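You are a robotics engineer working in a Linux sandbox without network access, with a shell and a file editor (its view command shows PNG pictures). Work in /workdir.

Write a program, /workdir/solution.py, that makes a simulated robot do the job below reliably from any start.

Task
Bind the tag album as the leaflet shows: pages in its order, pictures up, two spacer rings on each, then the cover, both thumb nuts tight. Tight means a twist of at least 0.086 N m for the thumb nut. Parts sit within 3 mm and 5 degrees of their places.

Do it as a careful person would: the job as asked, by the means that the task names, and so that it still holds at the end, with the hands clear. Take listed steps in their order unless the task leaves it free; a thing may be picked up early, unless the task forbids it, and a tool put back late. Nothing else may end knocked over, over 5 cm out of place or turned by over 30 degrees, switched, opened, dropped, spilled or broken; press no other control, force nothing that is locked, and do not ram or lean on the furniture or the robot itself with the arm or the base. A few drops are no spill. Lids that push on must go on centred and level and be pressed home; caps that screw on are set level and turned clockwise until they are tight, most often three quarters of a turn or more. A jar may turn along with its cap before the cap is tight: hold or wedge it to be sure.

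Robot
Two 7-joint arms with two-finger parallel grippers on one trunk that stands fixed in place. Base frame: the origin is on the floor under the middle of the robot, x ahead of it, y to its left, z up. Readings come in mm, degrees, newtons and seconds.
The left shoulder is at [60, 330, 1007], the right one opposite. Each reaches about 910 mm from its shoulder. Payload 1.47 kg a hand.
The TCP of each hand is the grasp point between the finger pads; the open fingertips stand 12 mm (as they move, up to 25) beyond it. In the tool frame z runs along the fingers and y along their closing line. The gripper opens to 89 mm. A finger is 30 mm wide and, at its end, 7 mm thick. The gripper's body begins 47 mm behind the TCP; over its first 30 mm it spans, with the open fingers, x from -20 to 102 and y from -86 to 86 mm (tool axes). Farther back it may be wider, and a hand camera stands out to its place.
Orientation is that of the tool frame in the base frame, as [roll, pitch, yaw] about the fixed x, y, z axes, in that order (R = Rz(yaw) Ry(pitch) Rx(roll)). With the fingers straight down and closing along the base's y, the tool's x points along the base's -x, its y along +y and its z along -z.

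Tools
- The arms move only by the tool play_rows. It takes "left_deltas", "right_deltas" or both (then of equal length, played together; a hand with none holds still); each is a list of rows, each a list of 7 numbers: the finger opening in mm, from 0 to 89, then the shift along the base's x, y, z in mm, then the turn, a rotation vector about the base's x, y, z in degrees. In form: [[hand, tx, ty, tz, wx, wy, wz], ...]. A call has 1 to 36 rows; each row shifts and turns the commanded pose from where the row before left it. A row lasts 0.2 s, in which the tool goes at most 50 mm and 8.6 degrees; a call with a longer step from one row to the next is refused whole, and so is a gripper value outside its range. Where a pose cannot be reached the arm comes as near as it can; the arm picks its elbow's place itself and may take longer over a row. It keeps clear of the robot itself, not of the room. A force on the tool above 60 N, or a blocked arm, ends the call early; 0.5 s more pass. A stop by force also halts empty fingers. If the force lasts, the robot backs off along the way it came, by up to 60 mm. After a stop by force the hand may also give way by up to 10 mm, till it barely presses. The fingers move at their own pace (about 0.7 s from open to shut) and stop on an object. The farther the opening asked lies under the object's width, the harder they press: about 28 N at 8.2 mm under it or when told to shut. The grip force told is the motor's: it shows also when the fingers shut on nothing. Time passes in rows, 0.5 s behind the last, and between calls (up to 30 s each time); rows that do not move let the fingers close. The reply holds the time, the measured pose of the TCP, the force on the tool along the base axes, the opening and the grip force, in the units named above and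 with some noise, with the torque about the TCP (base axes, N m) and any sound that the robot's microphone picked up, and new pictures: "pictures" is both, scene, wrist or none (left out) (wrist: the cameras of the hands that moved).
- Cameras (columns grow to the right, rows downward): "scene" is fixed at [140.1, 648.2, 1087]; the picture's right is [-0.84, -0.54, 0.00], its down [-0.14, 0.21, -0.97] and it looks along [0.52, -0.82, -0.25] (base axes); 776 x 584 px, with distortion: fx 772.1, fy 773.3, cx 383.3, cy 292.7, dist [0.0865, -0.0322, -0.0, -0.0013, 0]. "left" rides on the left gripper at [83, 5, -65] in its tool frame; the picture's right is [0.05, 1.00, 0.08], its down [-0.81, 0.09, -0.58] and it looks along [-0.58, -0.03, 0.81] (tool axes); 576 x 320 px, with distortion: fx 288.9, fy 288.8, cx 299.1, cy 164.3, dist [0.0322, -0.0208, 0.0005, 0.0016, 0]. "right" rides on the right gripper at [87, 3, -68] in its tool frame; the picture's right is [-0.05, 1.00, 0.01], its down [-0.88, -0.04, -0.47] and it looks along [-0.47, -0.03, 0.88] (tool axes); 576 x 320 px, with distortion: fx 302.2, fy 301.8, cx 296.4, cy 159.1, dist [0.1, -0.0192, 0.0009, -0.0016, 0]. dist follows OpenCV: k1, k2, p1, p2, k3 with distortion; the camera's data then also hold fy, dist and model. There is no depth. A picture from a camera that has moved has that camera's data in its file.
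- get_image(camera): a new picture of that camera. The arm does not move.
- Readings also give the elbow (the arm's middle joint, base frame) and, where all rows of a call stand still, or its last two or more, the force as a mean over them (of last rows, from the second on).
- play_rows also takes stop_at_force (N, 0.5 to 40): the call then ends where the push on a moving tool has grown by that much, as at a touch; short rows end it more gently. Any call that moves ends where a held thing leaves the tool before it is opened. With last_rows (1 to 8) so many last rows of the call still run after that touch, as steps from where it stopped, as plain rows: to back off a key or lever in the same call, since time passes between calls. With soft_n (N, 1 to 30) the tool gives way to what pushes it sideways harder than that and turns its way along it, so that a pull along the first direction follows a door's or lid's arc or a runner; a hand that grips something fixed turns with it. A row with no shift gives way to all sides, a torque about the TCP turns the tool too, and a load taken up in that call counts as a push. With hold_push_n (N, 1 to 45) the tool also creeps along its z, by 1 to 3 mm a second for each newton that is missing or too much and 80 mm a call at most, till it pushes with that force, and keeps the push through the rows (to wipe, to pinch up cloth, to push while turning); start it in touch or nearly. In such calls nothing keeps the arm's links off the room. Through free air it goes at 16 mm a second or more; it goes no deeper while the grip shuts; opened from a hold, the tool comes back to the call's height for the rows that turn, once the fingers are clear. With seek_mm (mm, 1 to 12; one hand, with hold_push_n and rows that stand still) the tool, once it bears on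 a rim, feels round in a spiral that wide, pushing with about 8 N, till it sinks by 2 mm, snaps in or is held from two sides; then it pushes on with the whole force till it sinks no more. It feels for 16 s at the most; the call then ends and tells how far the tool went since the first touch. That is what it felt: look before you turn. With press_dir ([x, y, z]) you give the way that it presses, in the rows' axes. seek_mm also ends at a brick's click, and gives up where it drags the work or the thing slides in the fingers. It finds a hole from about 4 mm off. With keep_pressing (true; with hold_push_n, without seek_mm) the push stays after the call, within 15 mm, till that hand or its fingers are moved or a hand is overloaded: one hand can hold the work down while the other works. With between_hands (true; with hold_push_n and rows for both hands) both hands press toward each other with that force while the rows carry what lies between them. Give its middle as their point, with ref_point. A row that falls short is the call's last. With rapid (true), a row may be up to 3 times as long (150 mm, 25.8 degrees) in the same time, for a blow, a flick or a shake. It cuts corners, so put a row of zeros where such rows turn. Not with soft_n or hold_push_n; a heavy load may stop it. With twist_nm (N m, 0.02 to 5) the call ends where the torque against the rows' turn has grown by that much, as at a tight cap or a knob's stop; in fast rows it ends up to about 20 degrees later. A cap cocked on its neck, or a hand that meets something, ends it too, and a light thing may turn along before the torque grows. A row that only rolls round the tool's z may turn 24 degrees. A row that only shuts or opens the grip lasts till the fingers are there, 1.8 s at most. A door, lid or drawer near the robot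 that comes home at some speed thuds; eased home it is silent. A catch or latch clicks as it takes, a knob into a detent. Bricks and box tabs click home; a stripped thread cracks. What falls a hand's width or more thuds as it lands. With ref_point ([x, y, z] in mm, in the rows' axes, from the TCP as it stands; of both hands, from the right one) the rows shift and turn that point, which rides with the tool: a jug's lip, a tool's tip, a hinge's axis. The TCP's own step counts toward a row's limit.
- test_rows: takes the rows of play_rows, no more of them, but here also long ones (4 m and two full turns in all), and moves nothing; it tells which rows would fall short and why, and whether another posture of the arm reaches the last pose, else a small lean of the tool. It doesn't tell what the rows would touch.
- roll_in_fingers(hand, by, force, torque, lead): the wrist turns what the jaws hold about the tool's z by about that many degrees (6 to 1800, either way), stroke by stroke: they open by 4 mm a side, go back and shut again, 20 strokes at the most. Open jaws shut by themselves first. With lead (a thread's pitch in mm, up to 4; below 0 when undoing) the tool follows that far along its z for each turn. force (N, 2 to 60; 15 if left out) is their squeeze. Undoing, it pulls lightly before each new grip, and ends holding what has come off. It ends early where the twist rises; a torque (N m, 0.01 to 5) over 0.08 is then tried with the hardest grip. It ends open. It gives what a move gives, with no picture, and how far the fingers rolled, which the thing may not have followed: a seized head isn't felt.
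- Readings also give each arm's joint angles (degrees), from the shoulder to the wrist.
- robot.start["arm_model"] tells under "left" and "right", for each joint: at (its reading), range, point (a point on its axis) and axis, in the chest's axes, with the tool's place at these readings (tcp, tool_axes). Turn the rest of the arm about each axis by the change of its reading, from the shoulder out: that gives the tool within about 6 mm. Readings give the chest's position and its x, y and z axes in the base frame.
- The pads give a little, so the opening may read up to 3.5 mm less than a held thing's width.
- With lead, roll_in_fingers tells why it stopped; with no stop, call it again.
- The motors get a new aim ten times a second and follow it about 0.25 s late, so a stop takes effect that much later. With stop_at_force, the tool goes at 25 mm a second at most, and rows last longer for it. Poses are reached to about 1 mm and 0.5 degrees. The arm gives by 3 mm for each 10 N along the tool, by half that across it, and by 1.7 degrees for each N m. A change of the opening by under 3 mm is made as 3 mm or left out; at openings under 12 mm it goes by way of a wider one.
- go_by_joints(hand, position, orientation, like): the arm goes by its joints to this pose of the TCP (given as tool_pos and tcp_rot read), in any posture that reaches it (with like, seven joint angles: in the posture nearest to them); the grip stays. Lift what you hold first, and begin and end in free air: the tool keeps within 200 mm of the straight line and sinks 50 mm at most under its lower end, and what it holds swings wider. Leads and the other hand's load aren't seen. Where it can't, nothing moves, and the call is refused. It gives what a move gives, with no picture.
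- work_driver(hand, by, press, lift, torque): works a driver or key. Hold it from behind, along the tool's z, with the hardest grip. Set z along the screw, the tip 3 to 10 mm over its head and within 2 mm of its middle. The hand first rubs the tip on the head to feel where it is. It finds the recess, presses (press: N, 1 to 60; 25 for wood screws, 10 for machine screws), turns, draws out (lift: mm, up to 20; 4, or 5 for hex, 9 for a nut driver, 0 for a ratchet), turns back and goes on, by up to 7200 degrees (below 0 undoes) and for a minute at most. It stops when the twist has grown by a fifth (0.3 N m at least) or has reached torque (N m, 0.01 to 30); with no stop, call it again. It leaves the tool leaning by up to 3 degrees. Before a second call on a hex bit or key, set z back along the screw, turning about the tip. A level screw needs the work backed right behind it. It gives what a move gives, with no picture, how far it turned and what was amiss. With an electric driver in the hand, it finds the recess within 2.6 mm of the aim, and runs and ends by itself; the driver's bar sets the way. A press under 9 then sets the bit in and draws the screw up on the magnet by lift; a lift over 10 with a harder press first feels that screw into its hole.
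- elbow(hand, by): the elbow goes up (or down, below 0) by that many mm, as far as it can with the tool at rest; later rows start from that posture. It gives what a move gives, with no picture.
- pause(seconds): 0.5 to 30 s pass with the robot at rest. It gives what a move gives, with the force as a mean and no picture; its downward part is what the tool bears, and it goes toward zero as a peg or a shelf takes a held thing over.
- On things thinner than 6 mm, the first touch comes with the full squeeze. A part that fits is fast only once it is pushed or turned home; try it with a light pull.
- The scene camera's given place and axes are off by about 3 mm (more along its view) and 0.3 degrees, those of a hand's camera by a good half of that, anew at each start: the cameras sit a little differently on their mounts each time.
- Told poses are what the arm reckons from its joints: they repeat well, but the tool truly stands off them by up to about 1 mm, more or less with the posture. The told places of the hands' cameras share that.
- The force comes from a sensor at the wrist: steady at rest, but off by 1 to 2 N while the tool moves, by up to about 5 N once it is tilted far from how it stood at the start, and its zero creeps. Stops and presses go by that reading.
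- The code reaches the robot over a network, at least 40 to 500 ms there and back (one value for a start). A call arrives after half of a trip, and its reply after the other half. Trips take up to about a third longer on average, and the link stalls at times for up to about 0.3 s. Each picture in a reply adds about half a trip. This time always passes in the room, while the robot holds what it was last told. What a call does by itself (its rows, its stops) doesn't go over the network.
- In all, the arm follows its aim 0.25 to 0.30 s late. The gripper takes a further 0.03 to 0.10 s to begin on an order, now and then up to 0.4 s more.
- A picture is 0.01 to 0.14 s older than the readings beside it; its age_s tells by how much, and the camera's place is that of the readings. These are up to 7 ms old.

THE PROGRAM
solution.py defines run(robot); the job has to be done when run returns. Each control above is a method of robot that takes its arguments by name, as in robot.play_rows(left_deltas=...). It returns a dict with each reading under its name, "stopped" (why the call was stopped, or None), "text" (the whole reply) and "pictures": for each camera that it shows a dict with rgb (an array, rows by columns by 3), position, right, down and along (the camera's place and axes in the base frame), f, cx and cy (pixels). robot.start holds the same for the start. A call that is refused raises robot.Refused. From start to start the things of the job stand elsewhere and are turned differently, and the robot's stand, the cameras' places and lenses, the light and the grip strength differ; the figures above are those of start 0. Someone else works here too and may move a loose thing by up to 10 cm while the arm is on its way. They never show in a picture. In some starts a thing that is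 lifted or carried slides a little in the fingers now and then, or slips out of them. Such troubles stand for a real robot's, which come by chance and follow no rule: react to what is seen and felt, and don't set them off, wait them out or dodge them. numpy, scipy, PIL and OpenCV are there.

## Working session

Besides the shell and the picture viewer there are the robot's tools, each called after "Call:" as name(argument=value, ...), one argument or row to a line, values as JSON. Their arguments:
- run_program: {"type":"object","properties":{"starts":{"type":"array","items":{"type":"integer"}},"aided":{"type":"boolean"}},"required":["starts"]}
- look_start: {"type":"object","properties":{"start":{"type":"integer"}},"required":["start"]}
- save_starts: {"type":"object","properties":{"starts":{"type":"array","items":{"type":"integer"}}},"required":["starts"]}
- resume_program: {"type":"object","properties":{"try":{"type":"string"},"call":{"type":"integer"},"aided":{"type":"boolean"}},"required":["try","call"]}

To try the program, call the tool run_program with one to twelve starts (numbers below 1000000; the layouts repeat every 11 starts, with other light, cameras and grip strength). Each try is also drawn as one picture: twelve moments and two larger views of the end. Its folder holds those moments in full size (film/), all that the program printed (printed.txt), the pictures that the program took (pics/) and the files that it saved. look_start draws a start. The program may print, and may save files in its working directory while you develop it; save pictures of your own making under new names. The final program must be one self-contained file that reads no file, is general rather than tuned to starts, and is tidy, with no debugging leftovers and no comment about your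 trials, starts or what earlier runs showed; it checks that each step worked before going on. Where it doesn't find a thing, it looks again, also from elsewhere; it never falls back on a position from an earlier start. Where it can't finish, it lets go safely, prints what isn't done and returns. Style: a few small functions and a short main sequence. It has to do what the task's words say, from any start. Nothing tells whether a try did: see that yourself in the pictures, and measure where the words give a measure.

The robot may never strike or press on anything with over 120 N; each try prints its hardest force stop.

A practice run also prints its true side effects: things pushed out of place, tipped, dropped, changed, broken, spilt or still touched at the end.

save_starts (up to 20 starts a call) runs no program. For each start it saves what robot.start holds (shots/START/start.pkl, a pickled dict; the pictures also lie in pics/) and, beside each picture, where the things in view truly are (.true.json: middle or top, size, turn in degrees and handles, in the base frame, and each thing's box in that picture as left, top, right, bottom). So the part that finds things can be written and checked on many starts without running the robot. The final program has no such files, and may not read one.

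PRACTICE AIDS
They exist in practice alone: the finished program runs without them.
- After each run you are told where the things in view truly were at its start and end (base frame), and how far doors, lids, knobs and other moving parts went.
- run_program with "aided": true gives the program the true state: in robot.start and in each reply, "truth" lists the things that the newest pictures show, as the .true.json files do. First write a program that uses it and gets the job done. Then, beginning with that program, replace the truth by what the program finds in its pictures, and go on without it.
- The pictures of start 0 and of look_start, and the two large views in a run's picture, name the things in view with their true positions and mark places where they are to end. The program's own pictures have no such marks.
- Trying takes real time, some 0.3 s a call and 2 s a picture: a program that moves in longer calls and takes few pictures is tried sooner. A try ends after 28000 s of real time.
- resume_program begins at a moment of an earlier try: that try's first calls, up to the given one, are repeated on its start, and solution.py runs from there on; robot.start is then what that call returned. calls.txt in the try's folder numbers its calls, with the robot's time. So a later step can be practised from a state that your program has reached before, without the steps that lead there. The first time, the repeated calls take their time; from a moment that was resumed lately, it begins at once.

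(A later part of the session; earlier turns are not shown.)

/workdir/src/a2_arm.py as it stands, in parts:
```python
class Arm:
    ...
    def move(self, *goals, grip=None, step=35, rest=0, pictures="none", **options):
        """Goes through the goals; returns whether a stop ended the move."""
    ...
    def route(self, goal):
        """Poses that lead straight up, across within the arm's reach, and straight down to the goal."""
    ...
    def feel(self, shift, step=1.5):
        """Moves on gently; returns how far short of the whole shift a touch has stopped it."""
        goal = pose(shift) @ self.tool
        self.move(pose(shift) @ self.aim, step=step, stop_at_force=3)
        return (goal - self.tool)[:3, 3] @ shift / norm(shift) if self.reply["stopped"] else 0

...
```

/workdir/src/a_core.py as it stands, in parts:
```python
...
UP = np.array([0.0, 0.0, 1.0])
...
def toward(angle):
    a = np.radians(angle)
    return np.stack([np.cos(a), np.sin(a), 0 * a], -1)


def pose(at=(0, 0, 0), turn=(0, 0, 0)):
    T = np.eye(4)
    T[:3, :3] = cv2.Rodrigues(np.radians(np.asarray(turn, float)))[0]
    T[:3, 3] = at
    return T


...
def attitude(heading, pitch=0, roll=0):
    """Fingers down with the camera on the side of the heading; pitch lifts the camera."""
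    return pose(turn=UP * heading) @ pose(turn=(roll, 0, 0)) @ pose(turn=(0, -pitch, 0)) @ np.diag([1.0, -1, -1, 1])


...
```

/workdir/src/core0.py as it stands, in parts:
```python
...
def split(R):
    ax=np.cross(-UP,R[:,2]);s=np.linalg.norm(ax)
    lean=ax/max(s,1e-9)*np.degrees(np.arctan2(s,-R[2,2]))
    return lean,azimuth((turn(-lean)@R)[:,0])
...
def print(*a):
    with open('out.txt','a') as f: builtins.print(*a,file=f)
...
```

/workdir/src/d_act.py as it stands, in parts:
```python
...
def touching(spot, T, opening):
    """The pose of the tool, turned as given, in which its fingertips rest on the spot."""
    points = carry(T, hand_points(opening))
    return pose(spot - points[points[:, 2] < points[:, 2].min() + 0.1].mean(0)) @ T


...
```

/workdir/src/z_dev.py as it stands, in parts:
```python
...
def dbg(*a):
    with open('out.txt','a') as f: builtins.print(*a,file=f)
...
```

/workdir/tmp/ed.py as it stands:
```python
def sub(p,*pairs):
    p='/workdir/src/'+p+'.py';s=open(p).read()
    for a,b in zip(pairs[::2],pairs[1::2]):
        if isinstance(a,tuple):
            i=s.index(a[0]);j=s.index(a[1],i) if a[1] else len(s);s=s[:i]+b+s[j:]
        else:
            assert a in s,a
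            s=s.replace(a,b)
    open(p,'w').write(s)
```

Call:
run_program(
  starts=[6,1,2,5],
  aided=true,
)

```text
start 6: the program ran to its end; ended at 1439 s after 649 calls; force stops 0; side effects: none; picture: runs/014_start6/film.png
truly, at the start (base frame, mm): blue page middle [687.0, 297.0, 760.0], turned 42.0 degrees; spacer ring middle [614.0, -126.0, 762.0], turned 67.0 degrees; spacer ring middle [623.0, -87.0, 762.0], turned -95.0 degrees; orange page middle [680.0, -339.0, 760.0], turned 99.0 degrees; spacer ring middle [632.0, -47.0, 762.0], turned -99.0 degrees; spacer ring middle [641.0, -6.0, 762.0], turned 76.0 degrees; purple page middle [614.0, 337.0, 760.0], turned -128.0 degrees; spacer ring middle [563.0, -158.0, 762.0], turned -97.0 degrees; spacer ring middle [573.0, -117.0, 762.0], turned 93.0 degrees; yellow page middle [767.0, 252.0, 760.0], turned -122.0 degrees; spacer ring middle [582.0, -78.0, 762.0], turned 68.0 degrees; spacer ring middle [591.0, -37.0, 762.0], turned -120.0 degrees; red page middle [593.0, -311.0, 760.0], turned -92.0 degrees; spacer ring middle [600.0, 3.0, 762.0], turned 59.0 degrees; spacer ring middle [608.0, 43.0, 762.0], turned 82.0 degrees; front cover middle [756.0, -391.0, 759.0], turned -105.0 degrees
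truly, at the end (base frame, mm): blue page middle [733.0, -18.0, 765.0], turned -90.0 degrees; orange page middle [733.0, -17.0, 771.0], turned -91.0 degrees; purple page middle [734.0, -17.0, 778.0], turned -91.0 degrees; spacer ring middle [716.0, 45.0, 786.0], turned -134.0 degrees; yellow page middle [734.0, -17.0, 785.0], turned -90.0 degrees; red page middle [736.0, -18.0, 792.0], turned -89.0 degrees; front cover middle [736.0, -18.0, 798.0], turned -89.0 degrees; thumb nut middle [752.0, 45.0, 808.0], turned 30.0 degrees; thumb nut middle [716.0, 45.0, 808.0], turned 163.0 degrees; page rest middle [681.0, -339.0, 750.0], turned -102.0 degrees; page rest middle [683.0, 290.0, 750.0], turned -120.0 degrees

start 1: the program ran to its end; ended at 1594 s after 649 calls; force stops 0; side effects: none; picture: runs/014_start1/film.png
truly, at the start (base frame, mm): blue page middle [576.0, 296.0, 753.0], turned 97.0 degrees; spacer ring middle [636.0, -55.0, 756.0], turned 117.0 degrees; spacer ring middle [629.0, -16.0, 756.0], turned -49.0 degrees; orange page middle [576.0, -280.0, 753.0], turned -84.0 degrees; spacer ring middle [621.0, 23.0, 756.0], turned -89.0 degrees; spacer ring middle [614.0, 61.0, 756.0], turned -88.0 degrees; purple page middle [674.0, 313.0, 753.0], turned 90.0 degrees; spacer ring middle [601.0, -104.0, 756.0], turned 119.0 degrees; spacer ring middle [594.0, -63.0, 756.0], turned 92.0 degrees; yellow page middle [755.0, 315.0, 753.0], turned 88.0 degrees; spacer ring middle [585.0, -25.0, 756.0], turned 125.0 degrees; spacer ring middle [577.0, 13.0, 756.0], turned 111.0 degrees; red page middle [668.0, -309.0, 753.0], turned -76.0 degrees; spacer ring middle [570.0, 53.0, 756.0], turned 92.0 degrees; spacer ring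 middle [563.0, 91.0, 756.0], turned -74.0 degrees; front cover middle [757.0, -290.0, 752.0], turned -84.0 degrees
truly, at the end (base frame, mm): blue page middle [719.0, 34.0, 762.0], turned -88.0 degrees; spacer ring middle [696.0, 99.0, 770.0], turned 113.0 degrees; spacer ring middle [696.0, 99.0, 763.0], turned -49.0 degrees; orange page middle [719.0, 33.0, 769.0], turned -87.0 degrees; purple page middle [718.0, 34.0, 776.0], turned -87.0 degrees; yellow page middle [719.0, 34.0, 784.0], turned -87.0 degrees; red page middle [720.0, 34.0, 791.0], turned -86.0 degrees; front cover middle [719.0, 34.0, 797.0], turned -87.0 degrees; thumb nut middle [734.0, 100.0, 808.0], turned -154.0 degrees; thumb nut middle [696.0, 99.0, 808.0], turned 160.0 degrees; page rest middle [669.0, -292.0, 743.0], turned -87.0 degrees; page rest middle [664.0, 299.0, 743.0], turned -87.0 degrees

start 2: the program ran to its end; ended at 624 s after 286 calls; force stops 0; side effects: album left rest is still touched; picture: runs/014_start2/film.png
truly, at the start (base frame, mm): blue page middle [687.0, 324.0, 749.0], turned -71.0 degrees; spacer ring middle [620.0, 33.0, 753.0], turned 89.0 degrees; spacer ring middle [628.0, 72.0, 753.0], turned 83.0 degrees; orange page middle [655.0, -257.0, 749.0], turned -93.0 degrees; spacer ring middle [636.0, 112.0, 753.0], turned -86.0 degrees; spacer ring middle [645.0, 151.0, 753.0], turned 60.0 degrees; purple page middle [775.0, 360.0, 749.0], turned 108.0 degrees; spacer ring middle [565.0, 3.0, 753.0], turned 92.0 degrees; spacer ring middle [573.0, 43.0, 753.0], turned -82.0 degrees; yellow page middle [866.0, 392.0, 749.0], turned 128.0 degrees; spacer ring middle [582.0, 82.0, 753.0], turned -101.0 degrees; spacer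 ring middle [590.0, 122.0, 753.0], turned 60.0 degrees; red page middle [553.0, -246.0, 749.0], turned 72.0 degrees; spacer ring middle [599.0, 161.0, 753.0], turned 84.0 degrees; spacer ring middle [607.0, 201.0, 753.0], turned 63.0 degrees; front cover middle [752.0, -251.0, 748.0], turned -83.0 degrees
truly, at the end (base frame, mm): blue page middle [739.0, 46.0, 753.0], turned -93.0 degrees; orange page middle [739.0, 45.0, 759.0], turned -93.0 degrees; purple page middle [738.0, 46.0, 766.0], turned -94.0 degrees; spacer ring middle [725.0, 106.0, 767.0], turned 93.0 degrees; spacer ring middle [573.0, 43.0, 753.0], turned -82.0 degrees; yellow page middle [780.0, 385.0, 747.0], turned 128.0 degrees; spacer ring middle [582.0, 82.0, 753.0], turned -101.0 degrees; spacer ring middle [590.0, 122.0, 753.0], turned 60.0 degrees; red page middle [553.0, -246.0, 749.0], turned 72.0 degrees; spacer ring middle [760.0, 104.0, 767.0], turned 63.0 degrees; spacer ring middle [607.0, 201.0, 753.0], turned 63.0 degrees; thumb nut middle [548.0, -59.0, 740.0], turned -86.0 degrees; thumb nut middle [626.0, 260.0, 740.0], turned -112.0 degrees; page rest middle [780.0, 351.0, 739.0], turned -71.0 degrees; peg board middle [609.0, 97.0, 744.0], turned -102.0 degrees; back cover middle [739.0, 46.0, 770.0], turned -93.0 degrees
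CRASH ^^^^^^^^^^^^^^
  File "solution.py", line 848, in take
    grasp(bench, arm, part, pick)
    ~~~~~^^^^^^^^^^^^^^^^^^^^^^^^
  File "solution.py", line 840, in grasp
    raise Trouble(f"something is in the way beside the {part.name}")
<run_path>.Trouble: something is in the way beside the yellow page

start 5: the program ran to its end; ended at 185 s after 79 calls; force stops 0; side effects: none; picture: runs/014_start5/film.png
truly, at the start (base frame, mm): blue page middle [562.0, -367.0, 758.0], turned 70.0 degrees; spacer ring middle [617.0, -138.0, 762.0], turned 84.0 degrees; spacer ring middle [619.0, -96.0, 762.0], turned -100.0 degrees; orange page middle [817.0, 201.0, 758.0], turned 82.0 degrees; spacer ring middle [619.0, -51.0, 762.0], turned 103.0 degrees; spacer ring middle [620.0, -10.0, 762.0], turned 73.0 degrees; purple page middle [753.0, -387.0, 758.0], turned 70.0 degrees; spacer ring middle [575.0, -180.0, 762.0], turned -84.0 degrees; spacer ring middle [575.0, -137.0, 762.0], turned 94.0 degrees; yellow page middle [716.0, 188.0, 758.0], turned 99.0 degrees; spacer ring middle [577.0, -93.0, 762.0], turned -102.0 degrees; spacer ring middle [579.0, -51.0, 762.0], turned 99.0 degrees; red page middle [621.0, 184.0, 758.0], turned 97.0 degrees; spacer ring middle [581.0, -9.0, 762.0], turned -82.0 degrees; spacer ring middle [581.0, 35.0, 762.0], turned -100.0 degrees; front cover middle [658.0, -397.0, 757.0], turned -106.0 degrees
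truly, at the end (base frame, mm): blue page middle [734.0, -87.0, 767.0], turned -88.0 degrees; spacer ring middle [617.0, -138.0, 762.0], turned 84.0 degrees; spacer ring middle [791.0, 102.0, 745.0], turned 70.0 degrees; orange page middle [817.0, 201.0, 758.0], turned 82.0 degrees; spacer ring middle [619.0, -51.0, 762.0], turned 103.0 degrees; spacer ring middle [620.0, -10.0, 762.0], turned 73.0 degrees; purple page middle [753.0, -387.0, 758.0], turned 70.0 degrees; spacer ring middle [575.0, -180.0, 762.0], turned -84.0 degrees; spacer ring middle [575.0, -137.0, 762.0], turned 94.0 degrees; yellow page middle [716.0, 188.0, 758.0], turned 99.0 degrees; spacer ring middle [578.0, -93.0, 762.0], turned -102.0 degrees; spacer ring middle [579.0, -51.0, 762.0], turned 99.0 degrees; red page middle [621.0, 184.0, 758.0], turned 97.0 degrees; spacer ring middle [581.0, -9.0, 762.0], turned -82.0 degrees; spacer ring middle [581.0, 35.0, 762.0], turned -100.0 degrees; front cover middle [658.0, -397.0, 757.0], turned -106.0 degrees
CRASH .pose, part.looks[0][0].mean(0)), T, **options), part)
    ~~~~~^^^^^^^^^^^^^^^^^^^^^^^^^^^^^^^^^^^^^^^^^^^^^^^^^^^^^^^^^^^^^^^^^^^^^^^^^^^
  File "solution.py", line 559, in refit
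    raise Trouble(f"the {part.name} is not where it should be")
<run_path>.Trouble: the ring is not where it should be
```

View /workdir/runs/014_start6/film.png

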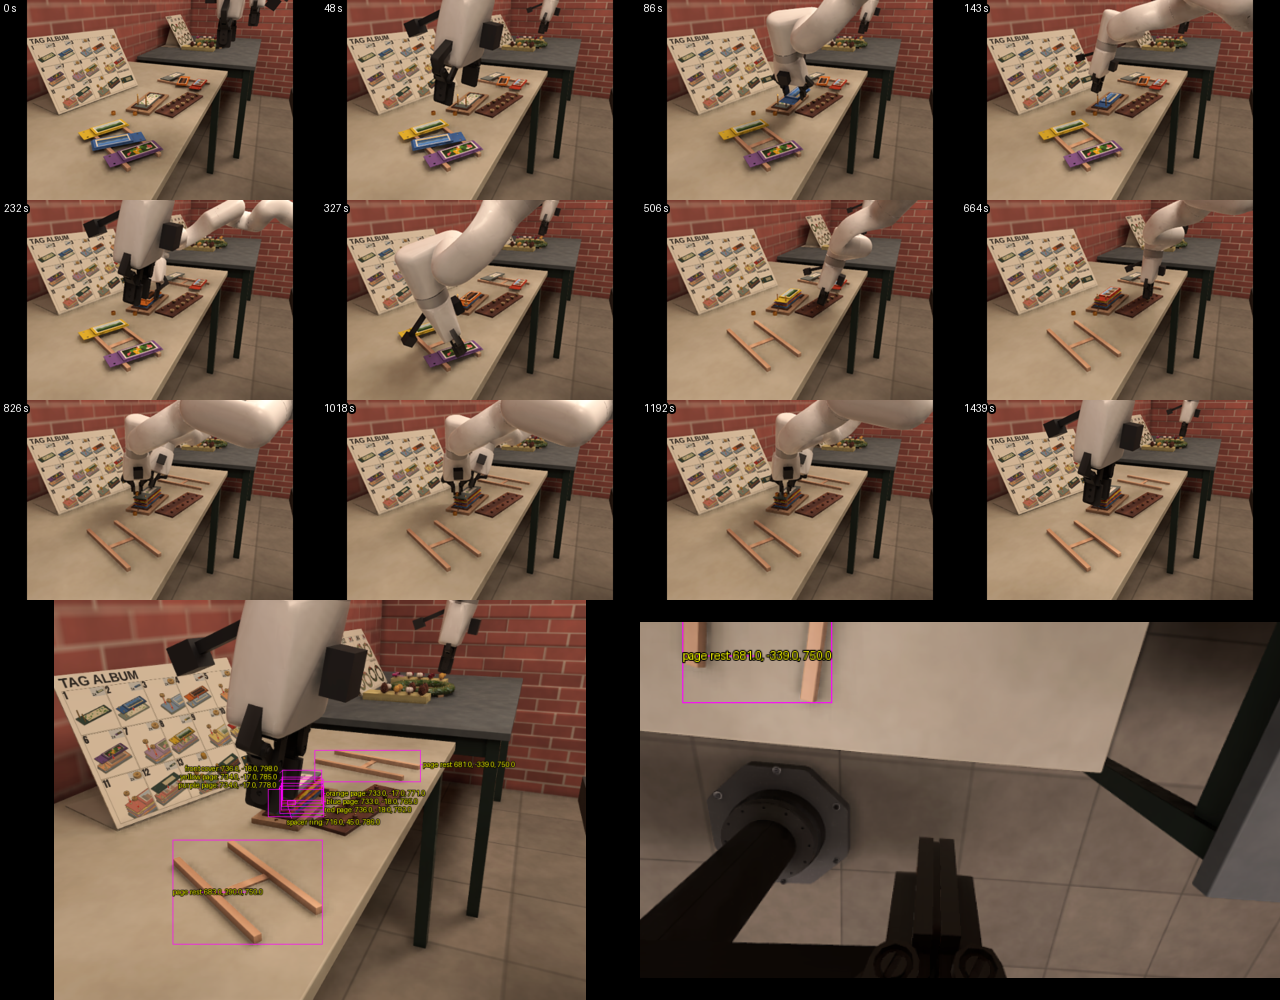

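```bash
cd /workdir; cat > tmp/sum.py <<'E'
import sys,re,glob
for r in sorted(sum([glob.glob(f'/workdir/runs/{a}*') for a in sys.argv[1:]],[])):
    o=[];n=0;last=''
    for l in open(r+'/out.txt'):
        w=l.split()
        if l.startswith('THREAD'): n+=1
        elif l.startswith('BOUND'):
            v=[float(x) for x in re.findall(r'-?\d+\.\d*(?:e-?\+?\d+)?',l)]
            o.append(f"{w[1][:2]}{n}"+(f"({v[0]:.1f},{v[1]:.1f},{v[2]:.1f},{v[5]:.1f}°)" if w[1] not in('ring','nut') else f'(z{v[2]:.1f})' if abs(v[2])>1.5 or w[1]=='nut' else ''));n=0
        elif l.startswith(('TROUBLE','TIGHT','real','DRAG','NUTMOVE','SQUARE')): o.append('['+l.strip()[:70]+']')
    print(r.split('/')[-1],'L',int(r.split('start')[-1])%11,*o)
E
python tmp/sum.py 014; grep -n "THREAD nut" runs/014_start[16]/out.txt | cut -d: -f3 | tr '\n' ';'; grep -E "tighten|TIGHT" runs/014_start6/out.txt | cut -c1-130 | sed -n '1,12p;56,72p'
```

```text
014_start1 L 1 bl1(0.1,0.1,-0.2,0.1°) ri1 ri1 or1(-0.5,0.6,1.1,0.1°) ri1(z-1.6) ri1 pu1(-0.5,0.9,0.7,0.2°) ri1 ri1 ye1(-0.1,0.1,0.1,0.3°) ri1 ri1 re1(0.3,-0.2,0.5,-0.1°) ri1 ri1 fr4(0.5,0.7,-0.5,0.4°) [TIGHT 23 100.0 20] nu2(z-0.4) [TIGHT 22 100.0 20] nu2(z-0.9) [real 8945.604588985443 cpu 23.827023301]
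014_start2 L 2 bl2(0.7,-0.9,0.1,0.0°) ri1 ri1 or1(-0.1,-0.4,-0.3,0.1°) ri1 ri1 pu1(0.7,0.5,-0.1,-0.4°) ri1 ri1 [real 608.1938946247101 cpu 14.872660431]
014_start5 L 5 bl2(-0.1,-0.6,0.8,-0.2°) [real 189.80745482444763 cpu 5.822555389]
014_start6 L 6 bl3(0.7,0.4,0.2,0.4°) ri1 ri1 or1(0.3,0.8,1.8,-0.1°) ri1 ri1 pu2(1.2,-0.4,0.9,0.0°) ri1 ri3 ye1(0.2,0.4,0.5,-0.1°) ri1 ri1 re1(0.5,-0.4,0.3,0.1°) ri1 ri1 fr1(0.2,-0.4,-0.0,-0.3°) [TIGHT 27 90.0 20] nu2(z-1.6) [TIGHT 23 100.0 20] nu2(z-0.8) [real 8527.965095281601 cpu 21.44539482]
THREAD nut (4.5, 0) 4.3;THREAD nut [0. 0.] 1.2;THREAD nut (4.5, 0) 3.5;THREAD nut [0. 0.] 0.4;THREAD nut (4.5, 0) 3.7;THREAD nut [0. 0.] 1.2;THREAD nut (4.5, 0) 4.0;THREAD nut [0. 0.] 1.4;  411 r bind/tighten/hold_album t 782.9 p [728.4, -51.4, 834.4] F [0.4, -0.3, -1.2] 0.01 w 0.0 18.2 J [16, 47, 2, 77, 33, 42, 60] 
  412 r bind/tighten/hold_album/feel t 785.1 p [729.4, -52.4, 827.8] F [0.4, -0.5, 0.2] 0.03 w 0.0 18.6 J [16, 48, 2, 77, 34, 41, 
  413 r bind/tighten/hold_album t 786.8 p [730.2, -52.5, 826.6] F [-0.6, -1.3, 7.1] 0.02 w 0.0 18.5 J [16, 48, 3, 77, 34, 40, 59] 
  414 l bind/tighten t 791.0 p [751.6, 44.0, 836.3] F [-0.9, 0.8, -0.9] 0.02 w 16.8 21.9 J [6, 56, 24, 63, -10, 48, -35] 
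  415 l bind/tighten t 792.0 p [751.4, 44.0, 836.6] F [-0.7, 0.1, -0.1] 0.04 w 23.7 0.0 J [6, 56, 24, 63, -10, 48, -35] 
  416 l bind/tighten t 796.2 p [751.1, 43.8, 836.4] F [-0.3, 0.8, 0.2] -0.03 w 23.7 0.1 J [32, 61, -12, 51, -8, 59, 64] 
  417 l bind/tighten t 798.4 p [751.4, 44.0, 835.5] F [-2.8, 0.0, 0.2] -0.03 w 16.8 22.7 J [32, 61, -12, 50, -8, 60, 64] 
  418 l bind/tighten t 802.6 p [751.9, 44.5, 835.8] F [-3.2, 0.9, -0.1] 0.02 w 16.8 22.9 J [6, 57, 23, 62, -9, 48, -36] 
  419 l bind/tighten t 804.4 p [751.9, 44.0, 835.6] F [0.0, 0.4, -0.1] 0.0 w 23.7 0.0 J [6, 56, 23, 63, -9, 47, -36] 
  420 l bind/tighten t 809.4 p [752.4, 44.1, 836.2] F [-0.7, 0.6, 0.2] -0.04 w 23.7 0.1 J [33, 62, -12, 49, -7, 60, 64] 
  421 l bind/tighten t 810.8 p [752.0, 44.2, 835.8] F [-0.4, 0.5, -0.2] -0.02 w 16.8 22.7 J [33, 61, -13, 50, -7, 60, 64] 
  422 l bind/tighten t 815.0 p [751.9, 43.7, 835.9] F [-0.6, -0.6, 0.4] 0.01 w 16.8 23.1 J [6, 56, 23, 63, -8, 47, -36] 
  466 l bind/tighten t 932.7 p [752.1, 44.0, 833.7] F [-0.8, -0.2, -0.2] 0.0 w 16.8 19.2 J [7, 56, 22, 63, -7, 47, -36] 
  467 l bind/tighten t 933.7 p [752.3, 44.7, 833.5] F [0.1, 0.4, -0.4] 0.0 w 23.7 0.1 J [7, 56, 22, 63, -7, 47, -36] 
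  468 l bind/tighten t 937.9 p [751.7, 44.2, 833.3] F [-0.4, 0.6, -0.8] -0.03 w 23.7 0.0 J [34, 62, -14, 50, -6, 59, 63] 
  469 l bind/tighten t 939.1 p [751.4, 44.0, 832.8] F [-0.9, 0.7, -0.1] -0.01 w 16.8 23.5 J [34, 61, -14, 51, -6, 59, 63] 
  470 l bind/tighten t 943.4 p [751.6, 44.6, 832.9] F [-0.7, 0.3, 0.0] 0.0 w 16.8 22.8 J [7, 56, 21, 63, -6, 47, -36] 
  471 l bind/tighten t 944.4 p [751.7, 44.4, 833.2] F [-0.1, 0.4, 0.1] -0.01 w 23.7 0.1 J [7, 56, 21, 63, -6, 47, -36] 
  472 l bind/tighten t 948.6 p [751.9, 44.5, 832.9] F [-0.4, 0.2, -0.1] -0.02 w 23.7 0.0 J [34, 62, -14, 50, -5, 59, 63] 
  473 l bind/tighten t 949.8 p [751.8, 44.4, 833.0] F [0.2, -0.5, -0.2] 0.0 w 16.8 22.9 J [34, 61, -14, 50, -5, 59, 63] 
  474 l bind/tighten t 954.0 p [751.8, 44.2, 833.1] F [-0.9, 0.3, -0.1] -0.01 w 16.8 23.1 J [7, 56, 21, 64, -6, 47, -36] 
  475 l bind/tighten t 955.0 p [751.6, 44.2, 833.3] F [-0.6, 0.3, -0.5] 0.02 w 23.7 0.1 J [7, 56, 21, 64, -6, 47, -36] 
  476 l bind/tighten t 959.4 p [751.5, 44.0, 832.9] F [-0.6, 0.9, -0.4] -0.04 w 23.7 0.0 J [34, 61, -15, 51, -5, 59, 63] 
  477 l bind/tighten t 960.6 p [751.3, 44.0, 832.9] F [-0.5, 0.9, -0.4] -0.02 w 16.8 19.4 J [34, 61, -15, 51, -5, 59, 63] 
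  478 l bind/tighten t 964.8 p [751.6, 44.5, 833.0] F [-0.6, 1.1, 0.0] 0.01 w 16.8 19.3 J [7, 56, 21, 63, -6, 47, -37] 
  479 l bind/tighten t 965.8 p [751.4, 44.4, 833.2] F [0.0, 0.1, -0.2] 0.0 w 23.7 0.1 J [7, 56, 21, 63, -6, 47, -37] 
  480 l bind/tighten t 970.0 p [751.8, 43.9, 833.0] F [-0.3, 0.2, -0.1] -0.01 w 23.7 0.2 J [34, 62, -15, 50, -5, 59, 63] 
  481 l bind/tighten t 971.2 p [751.9, 44.4, 833.0] F [-0.2, 0.1, -0.3] 0.0 w 16.8 22.8 J [34, 61, -15, 51, -5, 59, 63] 
  482 l bind/tighten t 975.4 p [751.9, 44.1, 833.1] F [-0.4, -0.7, -0.5] 0.01 w 16.8 22.9 J [8, 56, 21, 63, -6, 47, -37] 
```

```bash
cd /workdir && ls -l --time-style=full-iso runs/014_start6/pics/*.png | awk '{print $7,$9}' | sed -n '1p;20p;60p;100p;120p;130,170p' | cut -c1-8,39- | tr '\n' ' '; ls runs/014_start6; cat runs/014_start6/printed.txt; grep -B7 -A3 TIGHT runs/014_start[16]/out.txt | cut -c24-200; nproc; uptime; ps aux --sort=-%cpu | head -5 | cut -c1-150
```

```text
00:00:00s/000_left.png 00:00:00s/026_right.png 00:00:00s/173_left.png 00:00:00s/328_left.png 00:00:00s/407_left.png 00:00:00s/441_right.png 00:00:00s/443_left.png 00:00:00s/445_left.png 00:00:00s/446_left.png 00:00:00s/447_left.png 00:00:00s/453_left.png 00:00:00s/454_left.png 00:00:00s/584_left.png 00:00:00s/585_left.png 00:00:00s/586_left.png 00:00:00s/587_left.png 00:00:00s/588_left.png 00:00:00s/589_left.png 00:00:00s/596_left.png 00:00:00s/597_left.png 00:00:00s/710_left.png 00:00:00s/711_left.png calls.txt
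film
film.png
fits.pkl
out.txt
pics
printed.txt
solution.py
views.pkl
-  516 l bind/tighten t 1208.2 p [734.4, 99.3, 832.2] F [-0.2, -0.8, -0.6] 0.02 w 23.9 0.0 J [33, 53, -16, 65, -7, 55, 73] 
-  517 l bind/tighten t 1210.4 p [734.7, 99.9, 831.9] F [1.7, -0.2, -0.7] 0.06 w 17.5 22.4 J [33, 53, -16, 65, -7, 55, 73] 
-  518 l bind/tighten t 1215.2 p [733.9, 97.9, 832.0] F [0.1, -2.8, -0.9] 0.08 w 17.5 22.6 J [-2, 49, 25, 78, -8, 41, -37] 
-  519 l bind/tighten t 1216.4 p [734.6, 99.1, 832.7] F [0.3, -0.2, -0.8] 0.01 w 23.9 0.0 J [-2, 49, 25, 78, -8, 41, -37] 
-  520 l bind/tighten t 1221.2 p [734.4, 98.7, 832.6] F [-0.3, -0.7, -0.6] 0.03 w 23.9 0.1 J [34, 53, -16, 65, -7, 56, 73] 
-  521 l bind/tighten t 1222.6 p [734.1, 99.5, 832.2] F [-0.5, -0.4, -0.5] 0.03 w 17.5 21.4 J [34, 53, -16, 65, -7, 56, 73] 
-  522 l bind/tighten t 1226.8 p [734.3, 98.5, 831.9] F [0.0, -0.2, -0.6] 0.01 w 17.5 21.5 J [17, 43, 4, 84, -9, 33, 14] STOP row 12 (left hand): the torque grew by the amount a
:TIGHT 23 100.0 20
-  523 l bind/tighten/release t 1228.3 p [734.1, 98.5, 832.1] F [0.0, -0.7, -1.0] 0.04 w 27.0 0.0 J [17, 43, 4, 84, -9, 33, 14] 
-  524 l bind/tighten/release t 1229.5 p [733.8, 98.6, 852.1] F [-0.2, -0.7, -0.7] 0.05 w 27.0 0.1 J [16, 41, 4, 84, -9, 35, 14] 
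-  525 r bind/tighten/park t 1234.0 p [518.0, -481.0, 999.8] F [-0.4, -0.6, -0.5] 0.03 w 0.0 17.3 J [17, -7, -35, 120, -1, 56, -18] 

-  637 l bind/tighten t 1559.1 p [695.8, 99.1, 832.7] F [-0.3, -0.5, -0.3] 0.0 w 24.7 0.0 J [40, 46, -20, 80, -6, 50, 74] 
-  638 l bind/tighten t 1560.5 p [695.3, 98.3, 832.6] F [-0.5, -0.3, -0.6] 0.01 w 17.9 23.3 J [40, 46, -20, 80, -6, 50, 74] 
-  639 l bind/tighten t 1565.2 p [695.5, 98.9, 832.6] F [-0.9, 2.7, -0.9] 0.01 w 17.9 22.1 J [-2, 41, 23, 91, -4, 35, -38] 
-  640 l bind/tighten t 1566.4 p [695.4, 98.8, 832.8] F [-0.1, -0.3, -1.0] 0.02 w 23.9 0.0 J [-2, 41, 24, 92, -4, 35, -38] 
-  641 l bind/tighten t 1571.3 p [695.9, 98.3, 832.9] F [-0.1, -0.9, -0.5] 0.02 w 23.9 0.1 J [40, 46, -20, 79, -6, 50, 74] 
-  642 l bind/tighten t 1572.7 p [695.7, 98.3, 832.6] F [0.1, -0.8, -0.5] 0.02 w 17.5 21.6 J [40, 46, -20, 79, -6, 50, 74] 
-  643 l bind/tighten t 1576.0 p [695.3, 98.6, 832.5] F [-0.1, 0.4, -0.8] 0.04 w 17.5 21.9 J [20, 36, 0, 96, -7, 28, 15] STOP row 13 (left hand): the torque grew by the amount a
:TIGHT 22 100.0 20
-  644 l bind/tighten/release t 1577.4 p [695.1, 98.6, 832.7] F [-0.2, -0.4, -1.1] 0.03 w 27.0 0.0 J [20, 36, 0, 96, -7, 28, 15] 
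-  645 l bind/tighten/release t 1578.6 p [695.7, 98.3, 851.2] F [-0.6, -0.6, -0.9] 0.04 w 27.0 0.1 J [20, 35, 0, 96, -7, 30, 15] 
-  646 r bind/tighten/park t 1583.7 p [518.3, -478.5, 1000.0] F [-0.5, -0.4, -0.7] 0.02 w 0.0 18.2 J [12, -6, -30, 120, 0, 56, -17] 

-  516 l bind/tighten t 1066.8 p [751.2, 43.7, 832.1] F [-0.5, 0.7, -0.2] -0.03 w 23.7 0.0 J [34, 62, -16, 50, -4, 60, 63] 
-  517 l bind/tighten t 1068.0 p [751.3, 43.8, 832.9] F [-0.9, 1.4, -0.4] 0.0 w 16.8 18.9 J [34, 62, -16, 50, -4, 59, 63] 
-  518 l bind/tighten t 1072.2 p [751.5, 44.3, 833.0] F [-0.8, 0.4, -0.1] 0.08 w 16.8 19.0 J [8, 56, 20, 63, -5, 47, -37] 
-  519 l bind/tighten t 1073.2 p [751.6, 44.1, 833.1] F [-0.1, 0.4, 0.0] -0.01 w 23.7 0.0 J [8, 56, 20, 63, -5, 47, -37] 
-  520 l bind/tighten t 1077.4 p [751.5, 43.3, 833.2] F [-0.5, 0.5, 0.2] -0.02 w 23.7 0.1 J [35, 62, -16, 50, -4, 59, 62] 
-  521 l bind/tighten t 1078.6 p [751.2, 43.9, 832.6] F [-0.7, 1.0, 0.1] 0.01 w 16.8 19.0 J [35, 62, -16, 51, -4, 59, 62] 
-  522 l bind/tighten t 1083.8 p [751.7, 44.0, 832.9] F [-0.8, 0.8, -0.2] -0.03 w 16.8 18.9 J [11, 53, 15, 68, -4, 42, -24] STOP row 18 (left hand): the torque grew by the amoun
:TIGHT 27 90.0 20
-  523 l bind/tighten/release t 1085.0 p [751.4, 43.9, 833.1] F [-0.1, 0.5, -0.3] 0.0 w 25.6 0.1 J [11, 53, 15, 68, -4, 42, -24] 
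-  524 l bind/tighten/release t 1086.1 p [751.9, 44.4, 857.6] F [-0.4, 0.2, 0.3] 0.01 w 25.6 0.1 J [11, 51, 15, 67, -4, 45, -24] 
-  525 r bind/tighten/park t 1090.1 p [518.2, -480.2, 999.5] F [0.8, -0.4, -0.9] -0.02 w 0.0 18.6 J [-6, -6, -13, 120, 2, 56, -20] 

-  637 l bind/tighten t 1406.8 p [717.0, 45.3, 834.2] F [-0.4, 0.3, -0.3] -0.01 w 23.9 0.1 J [39, 56, -19, 60, -4, 60, 75] 
-  638 l bind/tighten t 1408.1 p [716.7, 45.1, 834.0] F [1.0, -0.8, -0.3] 0.0 w 16.8 22.6 J [40, 56, -19, 60, -4, 60, 75] 
-  639 l bind/tighten t 1412.7 p [716.3, 44.0, 834.0] F [-0.2, -1.8, -0.2] 0.02 w 16.8 22.8 J [6, 48, 21, 79, -5, 39, -34] 
-  640 l bind/tighten t 1413.7 p [716.8, 45.3, 834.2] F [-0.3, 0.3, 0.0] 0.01 w 23.7 0.0 J [6, 48, 21, 79, -5, 39, -34] 
-  641 l bind/tighten t 1418.5 p [716.2, 45.2, 833.5] F [-0.4, 0.4, -0.1] -0.01 w 23.7 0.0 J [40, 56, -19, 61, -4, 59, 75] 
-  642 l bind/tighten t 1419.7 p [716.3, 45.0, 833.6] F [1.3, -0.6, -0.1] -0.01 w 16.8 19.8 J [40, 56, -19, 61, -4, 59, 75] 
-  643 l bind/tighten t 1422.3 p [716.5, 44.9, 833.5] F [0.5, 0.4, -0.5] -0.02 w 16.8 19.0 J [30, 45, -7, 81, -8, 37, 34] STOP row 10 (left hand): the torque grew by the amount 
:TIGHT 23 100.0 20
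-  644 l bind/tighten/release t 1423.5 p [716.3, 44.8, 833.8] F [-0.5, 0.6, -0.4] -0.02 w 25.6 0.0 J [30, 45, -7, 81, -8, 37, 34] 
-  645 l bind/tighten/release t 1424.5 p [716.6, 44.2, 857.9] F [-0.2, 0.4, -0.5] 0.0 w 25.6 0.1 J [30, 43, -7, 80, -7, 40, 33] 
-  646 r bind/tighten/park t 1429.3 p [518.8, -479.5, 998.9] F [0.7, -0.3, -0.6] -0.02 w 0.0 17.9 J [-8, -6, -11, 120, 3, 56, -20] 
2
 06:30:54 up  4:03,  0 users,  load average: 0.07, 0.03, 0.01
USER       PID %CPU %MEM    VSZ   RSS TTY      STAT START   TIME COMMAND
root         1  0.2  0.3  65668 13592 ?        S<Ll 02:26   0:36 /process_api --firecracker-init --addr 0.0.0.0:2024 --max-ws-buffer-size 32768 --bloc
root      3458  0.1  0.0      0     0 ?        I    06:22   0:00 [kdamond.0]
root      2796  0.0  0.0      0     0 ?        I    03:32   0:01 [kworker/1:2-virtio_vsock]
```

```bash
cd /workdir && cp solution.py tmp/sol_014.py && cd tmp && python - <<'E'
from ed import sub
sub('z_dev',"r=getattr(s.r,n)(**k)","t0=time.time();r=getattr(s.r,n)(**k);t0=time.time()-t0","'t',r['t'],'p'","'t',r['t'],'rt',round(t0,1),'p'")
E
cd .. && grep -E "^  (40[89]|41[0-3]) " runs/014_start6/out.txt | cut -c1-150; cat > tmp/prof.py <<'E'

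def run(robot):
    def mk(n):
        a=Arm.__new__(Arm);a.robot,a.name,a.reply=robot,n,robot.start;a.side=1 if n=='left' else -1
        a.shoulder=np.array([60,330*a.side,1007.]);a.aim=a.tool;a.grip=a.width;a.held=None;a.clear_level=829;return a
    L,R=mk('left'),mk('right')
    def rows(rs,**k):
        L.reply=robot.play_rows(left_deltas=rs,**k)
    def turn(g,deg,n): return [[g,0,0,0,0,0,deg/n]]*n
    def still(g,n=1): return [[g,0,0,0,0,0,0]]*n
    rows(still(6.4,8))
    rows(turn(6.4,-90,11),twist_nm=.19)
    rows(still(24)+turn(24,90,11)+still(6.4))
    rows(turn(6.4,-90,5),twist_nm=.19,rapid=True)
    rows(still(24)+turn(24,90,5)+still(24),rapid=True)
    rows(still(24,8))
    for i in range(2):
        rows(still(0)+turn(0,-90,5)+still(0)+still(24)+turn(24,90,5)+still(24),rapid=True,twist_nm=.19)
    for i in range(2):
        rows(still(12.5)+turn(12.5,-90,5)+still(12.5)+still(24)+turn(24,90,5)+still(24),rapid=True,twist_nm=.19)
    away=-90.6
    T=touching(np.array([733,-54,800+8.]),pose(turn=30*toward(away+90-20))@attitude(away+25),0)
    R.move(*R.route(T),grip=0)
    R.feel(-16*UP)
    rows(still(24,8))
    R.move(rest=5,hold_push_n=8,press_dir=[0,0,-1],keep_pressing=True)
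    rows(still(24,8))
    rows(still(0,8))
    rows(turn(0,-90,11),twist_nm=.19)
    dbg(L.reply['text'])
E
cat src/a_core.py src/a2_arm.py src/b_see.py src/c_plan.py src/d_act.py tmp/prof.py src/z_dev.py > solution.py
```

```text
  408 l bind/thread/probe/settle t 772.0 p [751.7, 44.7, 848.1] F [-0.4, 0.6, -1.1] -0.02 w 16.8 21.4 J [32, 62, -11, 47, -9, 63, 63] 
  409 l bind/thread/probe/settle t 773.2 p [751.9, 44.0, 845.8] F [-0.2, -0.1, -0.4] 0.01 w 16.8 21.5 J [32, 62, -11, 47, -9, 63, 64] 
  410 l bind/thread/probe/feel t 778.1 p [751.7, 43.7, 836.3] F [-0.7, 0.4, 0.4] -0.04 w 16.8 21.8 J [32, 62, -11, 48, -9, 62, 64] STOP row 21 (left h
  411 r bind/tighten/hold_album t 782.9 p [728.4, -51.4, 834.4] F [0.4, -0.3, -1.2] 0.01 w 0.0 18.2 J [16, 47, 2, 77, 33, 42, 60] 
  412 r bind/tighten/hold_album/feel t 785.1 p [729.4, -52.4, 827.8] F [0.4, -0.5, 0.2] 0.03 w 0.0 18.6 J [16, 48, 2, 77, 34, 41, 59] STOP row 9 (righ
  413 r bind/tighten/hold_album t 786.8 p [730.2, -52.5, 826.6] F [-0.6, -1.3, 7.1] 0.02 w 0.0 18.5 J [16, 48, 3, 77, 34, 40, 59] 
```

Call:
resume_program(
  try="014_start6",
  call=410,
)

```text
start 6: the program ran to its end; ended at 827 s after 17 calls; force stops 0; side effects: album front is still touched; album nut is still touched; picture: runs/015_start6/film.png
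truly, at the start (base frame, mm): blue page middle [687.0, 297.0, 760.0], turned 42.0 degrees; spacer ring middle [614.0, -126.0, 762.0], turned 67.0 degrees; spacer ring middle [623.0, -87.0, 762.0], turned -95.0 degrees; orange page middle [680.0, -339.0, 760.0], turned 99.0 degrees; spacer ring middle [632.0, -47.0, 762.0], turned -99.0 degrees; spacer ring middle [641.0, -6.0, 762.0], turned 76.0 degrees; purple page middle [614.0, 337.0, 760.0], turned -128.0 degrees; spacer ring middle [563.0, -158.0, 762.0], turned -97.0 degrees; spacer ring middle [573.0, -117.0, 762.0], turned 93.0 degrees; yellow page middle [767.0, 252.0, 760.0], turned -122.0 degrees; spacer ring middle [582.0, -78.0, 762.0], turned 68.0 degrees; spacer ring middle [591.0, -37.0, 762.0], turned -120.0 degrees; red page middle [593.0, -311.0, 760.0], turned -92.0 degrees; spacer ring middle [600.0, 3.0, 762.0], turned 59.0 degrees; spacer ring middle [608.0, 43.0, 762.0], turned 82.0 degrees; front cover middle [756.0, -391.0, 759.0], turned -105.0 degrees
truly, at the end (base frame, mm): blue page middle [733.0, -18.0, 764.0], turned -90.0 degrees; spacer ring middle [752.0, 44.0, 772.0], turned 67.0 degrees; spacer ring middle [717.0, 44.0, 766.0], turned -101.0 degrees; orange page middle [733.0, -18.0, 771.0], turned -91.0 degrees; spacer ring middle [752.0, 44.0, 779.0], turned -98.0 degrees; spacer ring middle [752.0, 45.0, 766.0], turned 50.0 degrees; purple page middle [734.0, -18.0, 778.0], turned -90.0 degrees; spacer ring middle [716.0, 44.0, 786.0], turned -134.0 degrees; spacer ring middle [752.0, 45.0, 793.0], turned 95.0 degrees; yellow page middle [734.0, -18.0, 784.0], turned -90.0 degrees; spacer ring middle [716.0, 44.0, 793.0], turned 44.0 degrees; spacer ring middle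 [752.0, 45.0, 786.0], turned -106.0 degrees; red page middle [736.0, -18.0, 791.0], turned -89.0 degrees; spacer ring middle [717.0, 44.0, 772.0], turned 85.0 degrees; spacer ring middle [716.0, 44.0, 779.0], turned 50.0 degrees; front cover middle [736.0, -18.0, 797.0], turned -89.0 degrees
```

```bash
cd /workdir; cut -c1-140 runs/015_start6/out.txt | grep -E "^  |real"
```

```text
  1 l rows t 780.3 rt 39.7 p [751.6, 43.8, 836.2] F [-0.7, 0.5, 0.2] -0.03 w 16.8 21.3 J [32, 62, -11, 48, -9, 62, 64] 
  2 l rows t 783.1 rt 56.6 p [751.5, 44.3, 836.3] F [-1.2, 0.1, 0.0] 0.01 w 16.8 21.5 J [6, 56, 23, 63, -10, 48, -35] 
  3 l rows t 787.1 rt 17.8 p [751.5, 43.8, 836.7] F [-1.2, 0.5, 1.2] -0.01 w 16.8 22.5 J [32, 62, -12, 48, -8, 61, 64] 
  4 l rows t 788.7 rt 22.8 p [751.1, 43.8, 836.9] F [-0.5, -1.4, 2.0] 0.05 w 16.8 23.1 J [7, 56, 22, 63, -9, 47, -35] 
  5 l rows t 791.1 rt 3.8 p [751.5, 43.7, 835.8] F [-0.3, 0.5, -0.3] -0.01 w 23.7 0.2 J [33, 62, -12, 49, -7, 60, 63] 
  6 l rows t 793.3 rt 1.0 p [751.5, 43.9, 835.6] F [-0.1, 0.3, -0.4] 0.0 w 23.7 0.2 J [33, 62, -12, 49, -7, 60, 63] 
  7 l rows t 797.2 rt 22.1 p [751.1, 43.9, 836.1] F [-0.5, 0.9, -0.1] -0.04 w 23.7 0.0 J [33, 62, -13, 49, -6, 60, 63] 
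  8 l rows t 801.0 rt 27.0 p [751.3, 44.0, 836.5] F [-0.7, 0.6, -0.3] -0.03 w 23.9 0.1 J [33, 62, -12, 48, -7, 61, 63] 
  9 l rows t 805.0 rt 25.0 p [751.2, 43.3, 836.3] F [-0.1, 0.6, -0.4] -0.02 w 23.9 0.0 J [33, 62, -13, 49, -6, 61, 63] 
  10 l rows t 809.0 rt 23.0 p [751.2, 43.8, 836.0] F [-0.6, 0.2, -0.2] -0.02 w 23.9 0.1 J [33, 62, -14, 48, -6, 61, 63] 
  11 r  t 813.5 rt 2.6 p [728.7, -51.5, 836.6] F [0.6, -0.3, -1.8] 0.03 w 0.0 18.7 J [16, 47, 2, 77, 34, 42, 60] 
  12 r feel t 816.0 rt 14.7 p [729.6, -51.6, 827.8] F [0.5, -0.3, -0.2] 0.03 w 0.0 18.1 J [16, 48, 2, 77, 34, 41, 60] STOP row 9 (right hand
  13 l rows t 818.2 rt 45.0 p [751.0, 44.1, 836.0] F [-0.3, 0.6, 0.2] -0.02 w 23.9 0.1 J [33, 62, -14, 48, -6, 61, 63] 
  14 r  t 819.8 rt 27.4 p [730.5, -52.0, 826.6] F [-1.2, -1.4, 7.3] 0.07 w 0.0 17.6 J [16, 48, 3, 77, 34, 40, 59] 
  15 l rows t 822.0 rt 31.2 p [750.8, 44.1, 836.1] F [-0.3, 0.6, 0.3] -0.02 w 23.9 0.1 J [33, 62, -14, 48, -6, 61, 63] 
  16 l rows t 824.4 rt 28.9 p [750.9, 43.7, 836.2] F [0.3, -0.8, 0.2] -0.01 w 16.8 22.9 J [33, 62, -14, 49, -6, 61, 63] 
  17 l rows t 827.2 rt 39.7 p [751.3, 44.6, 836.1] F [-0.7, 2.7, -0.2] 0.04 w 16.8 22.8 J [8, 56, 20, 63, -7, 48, -36] 
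real 428.1903266906738 cpu 0.911584285
```

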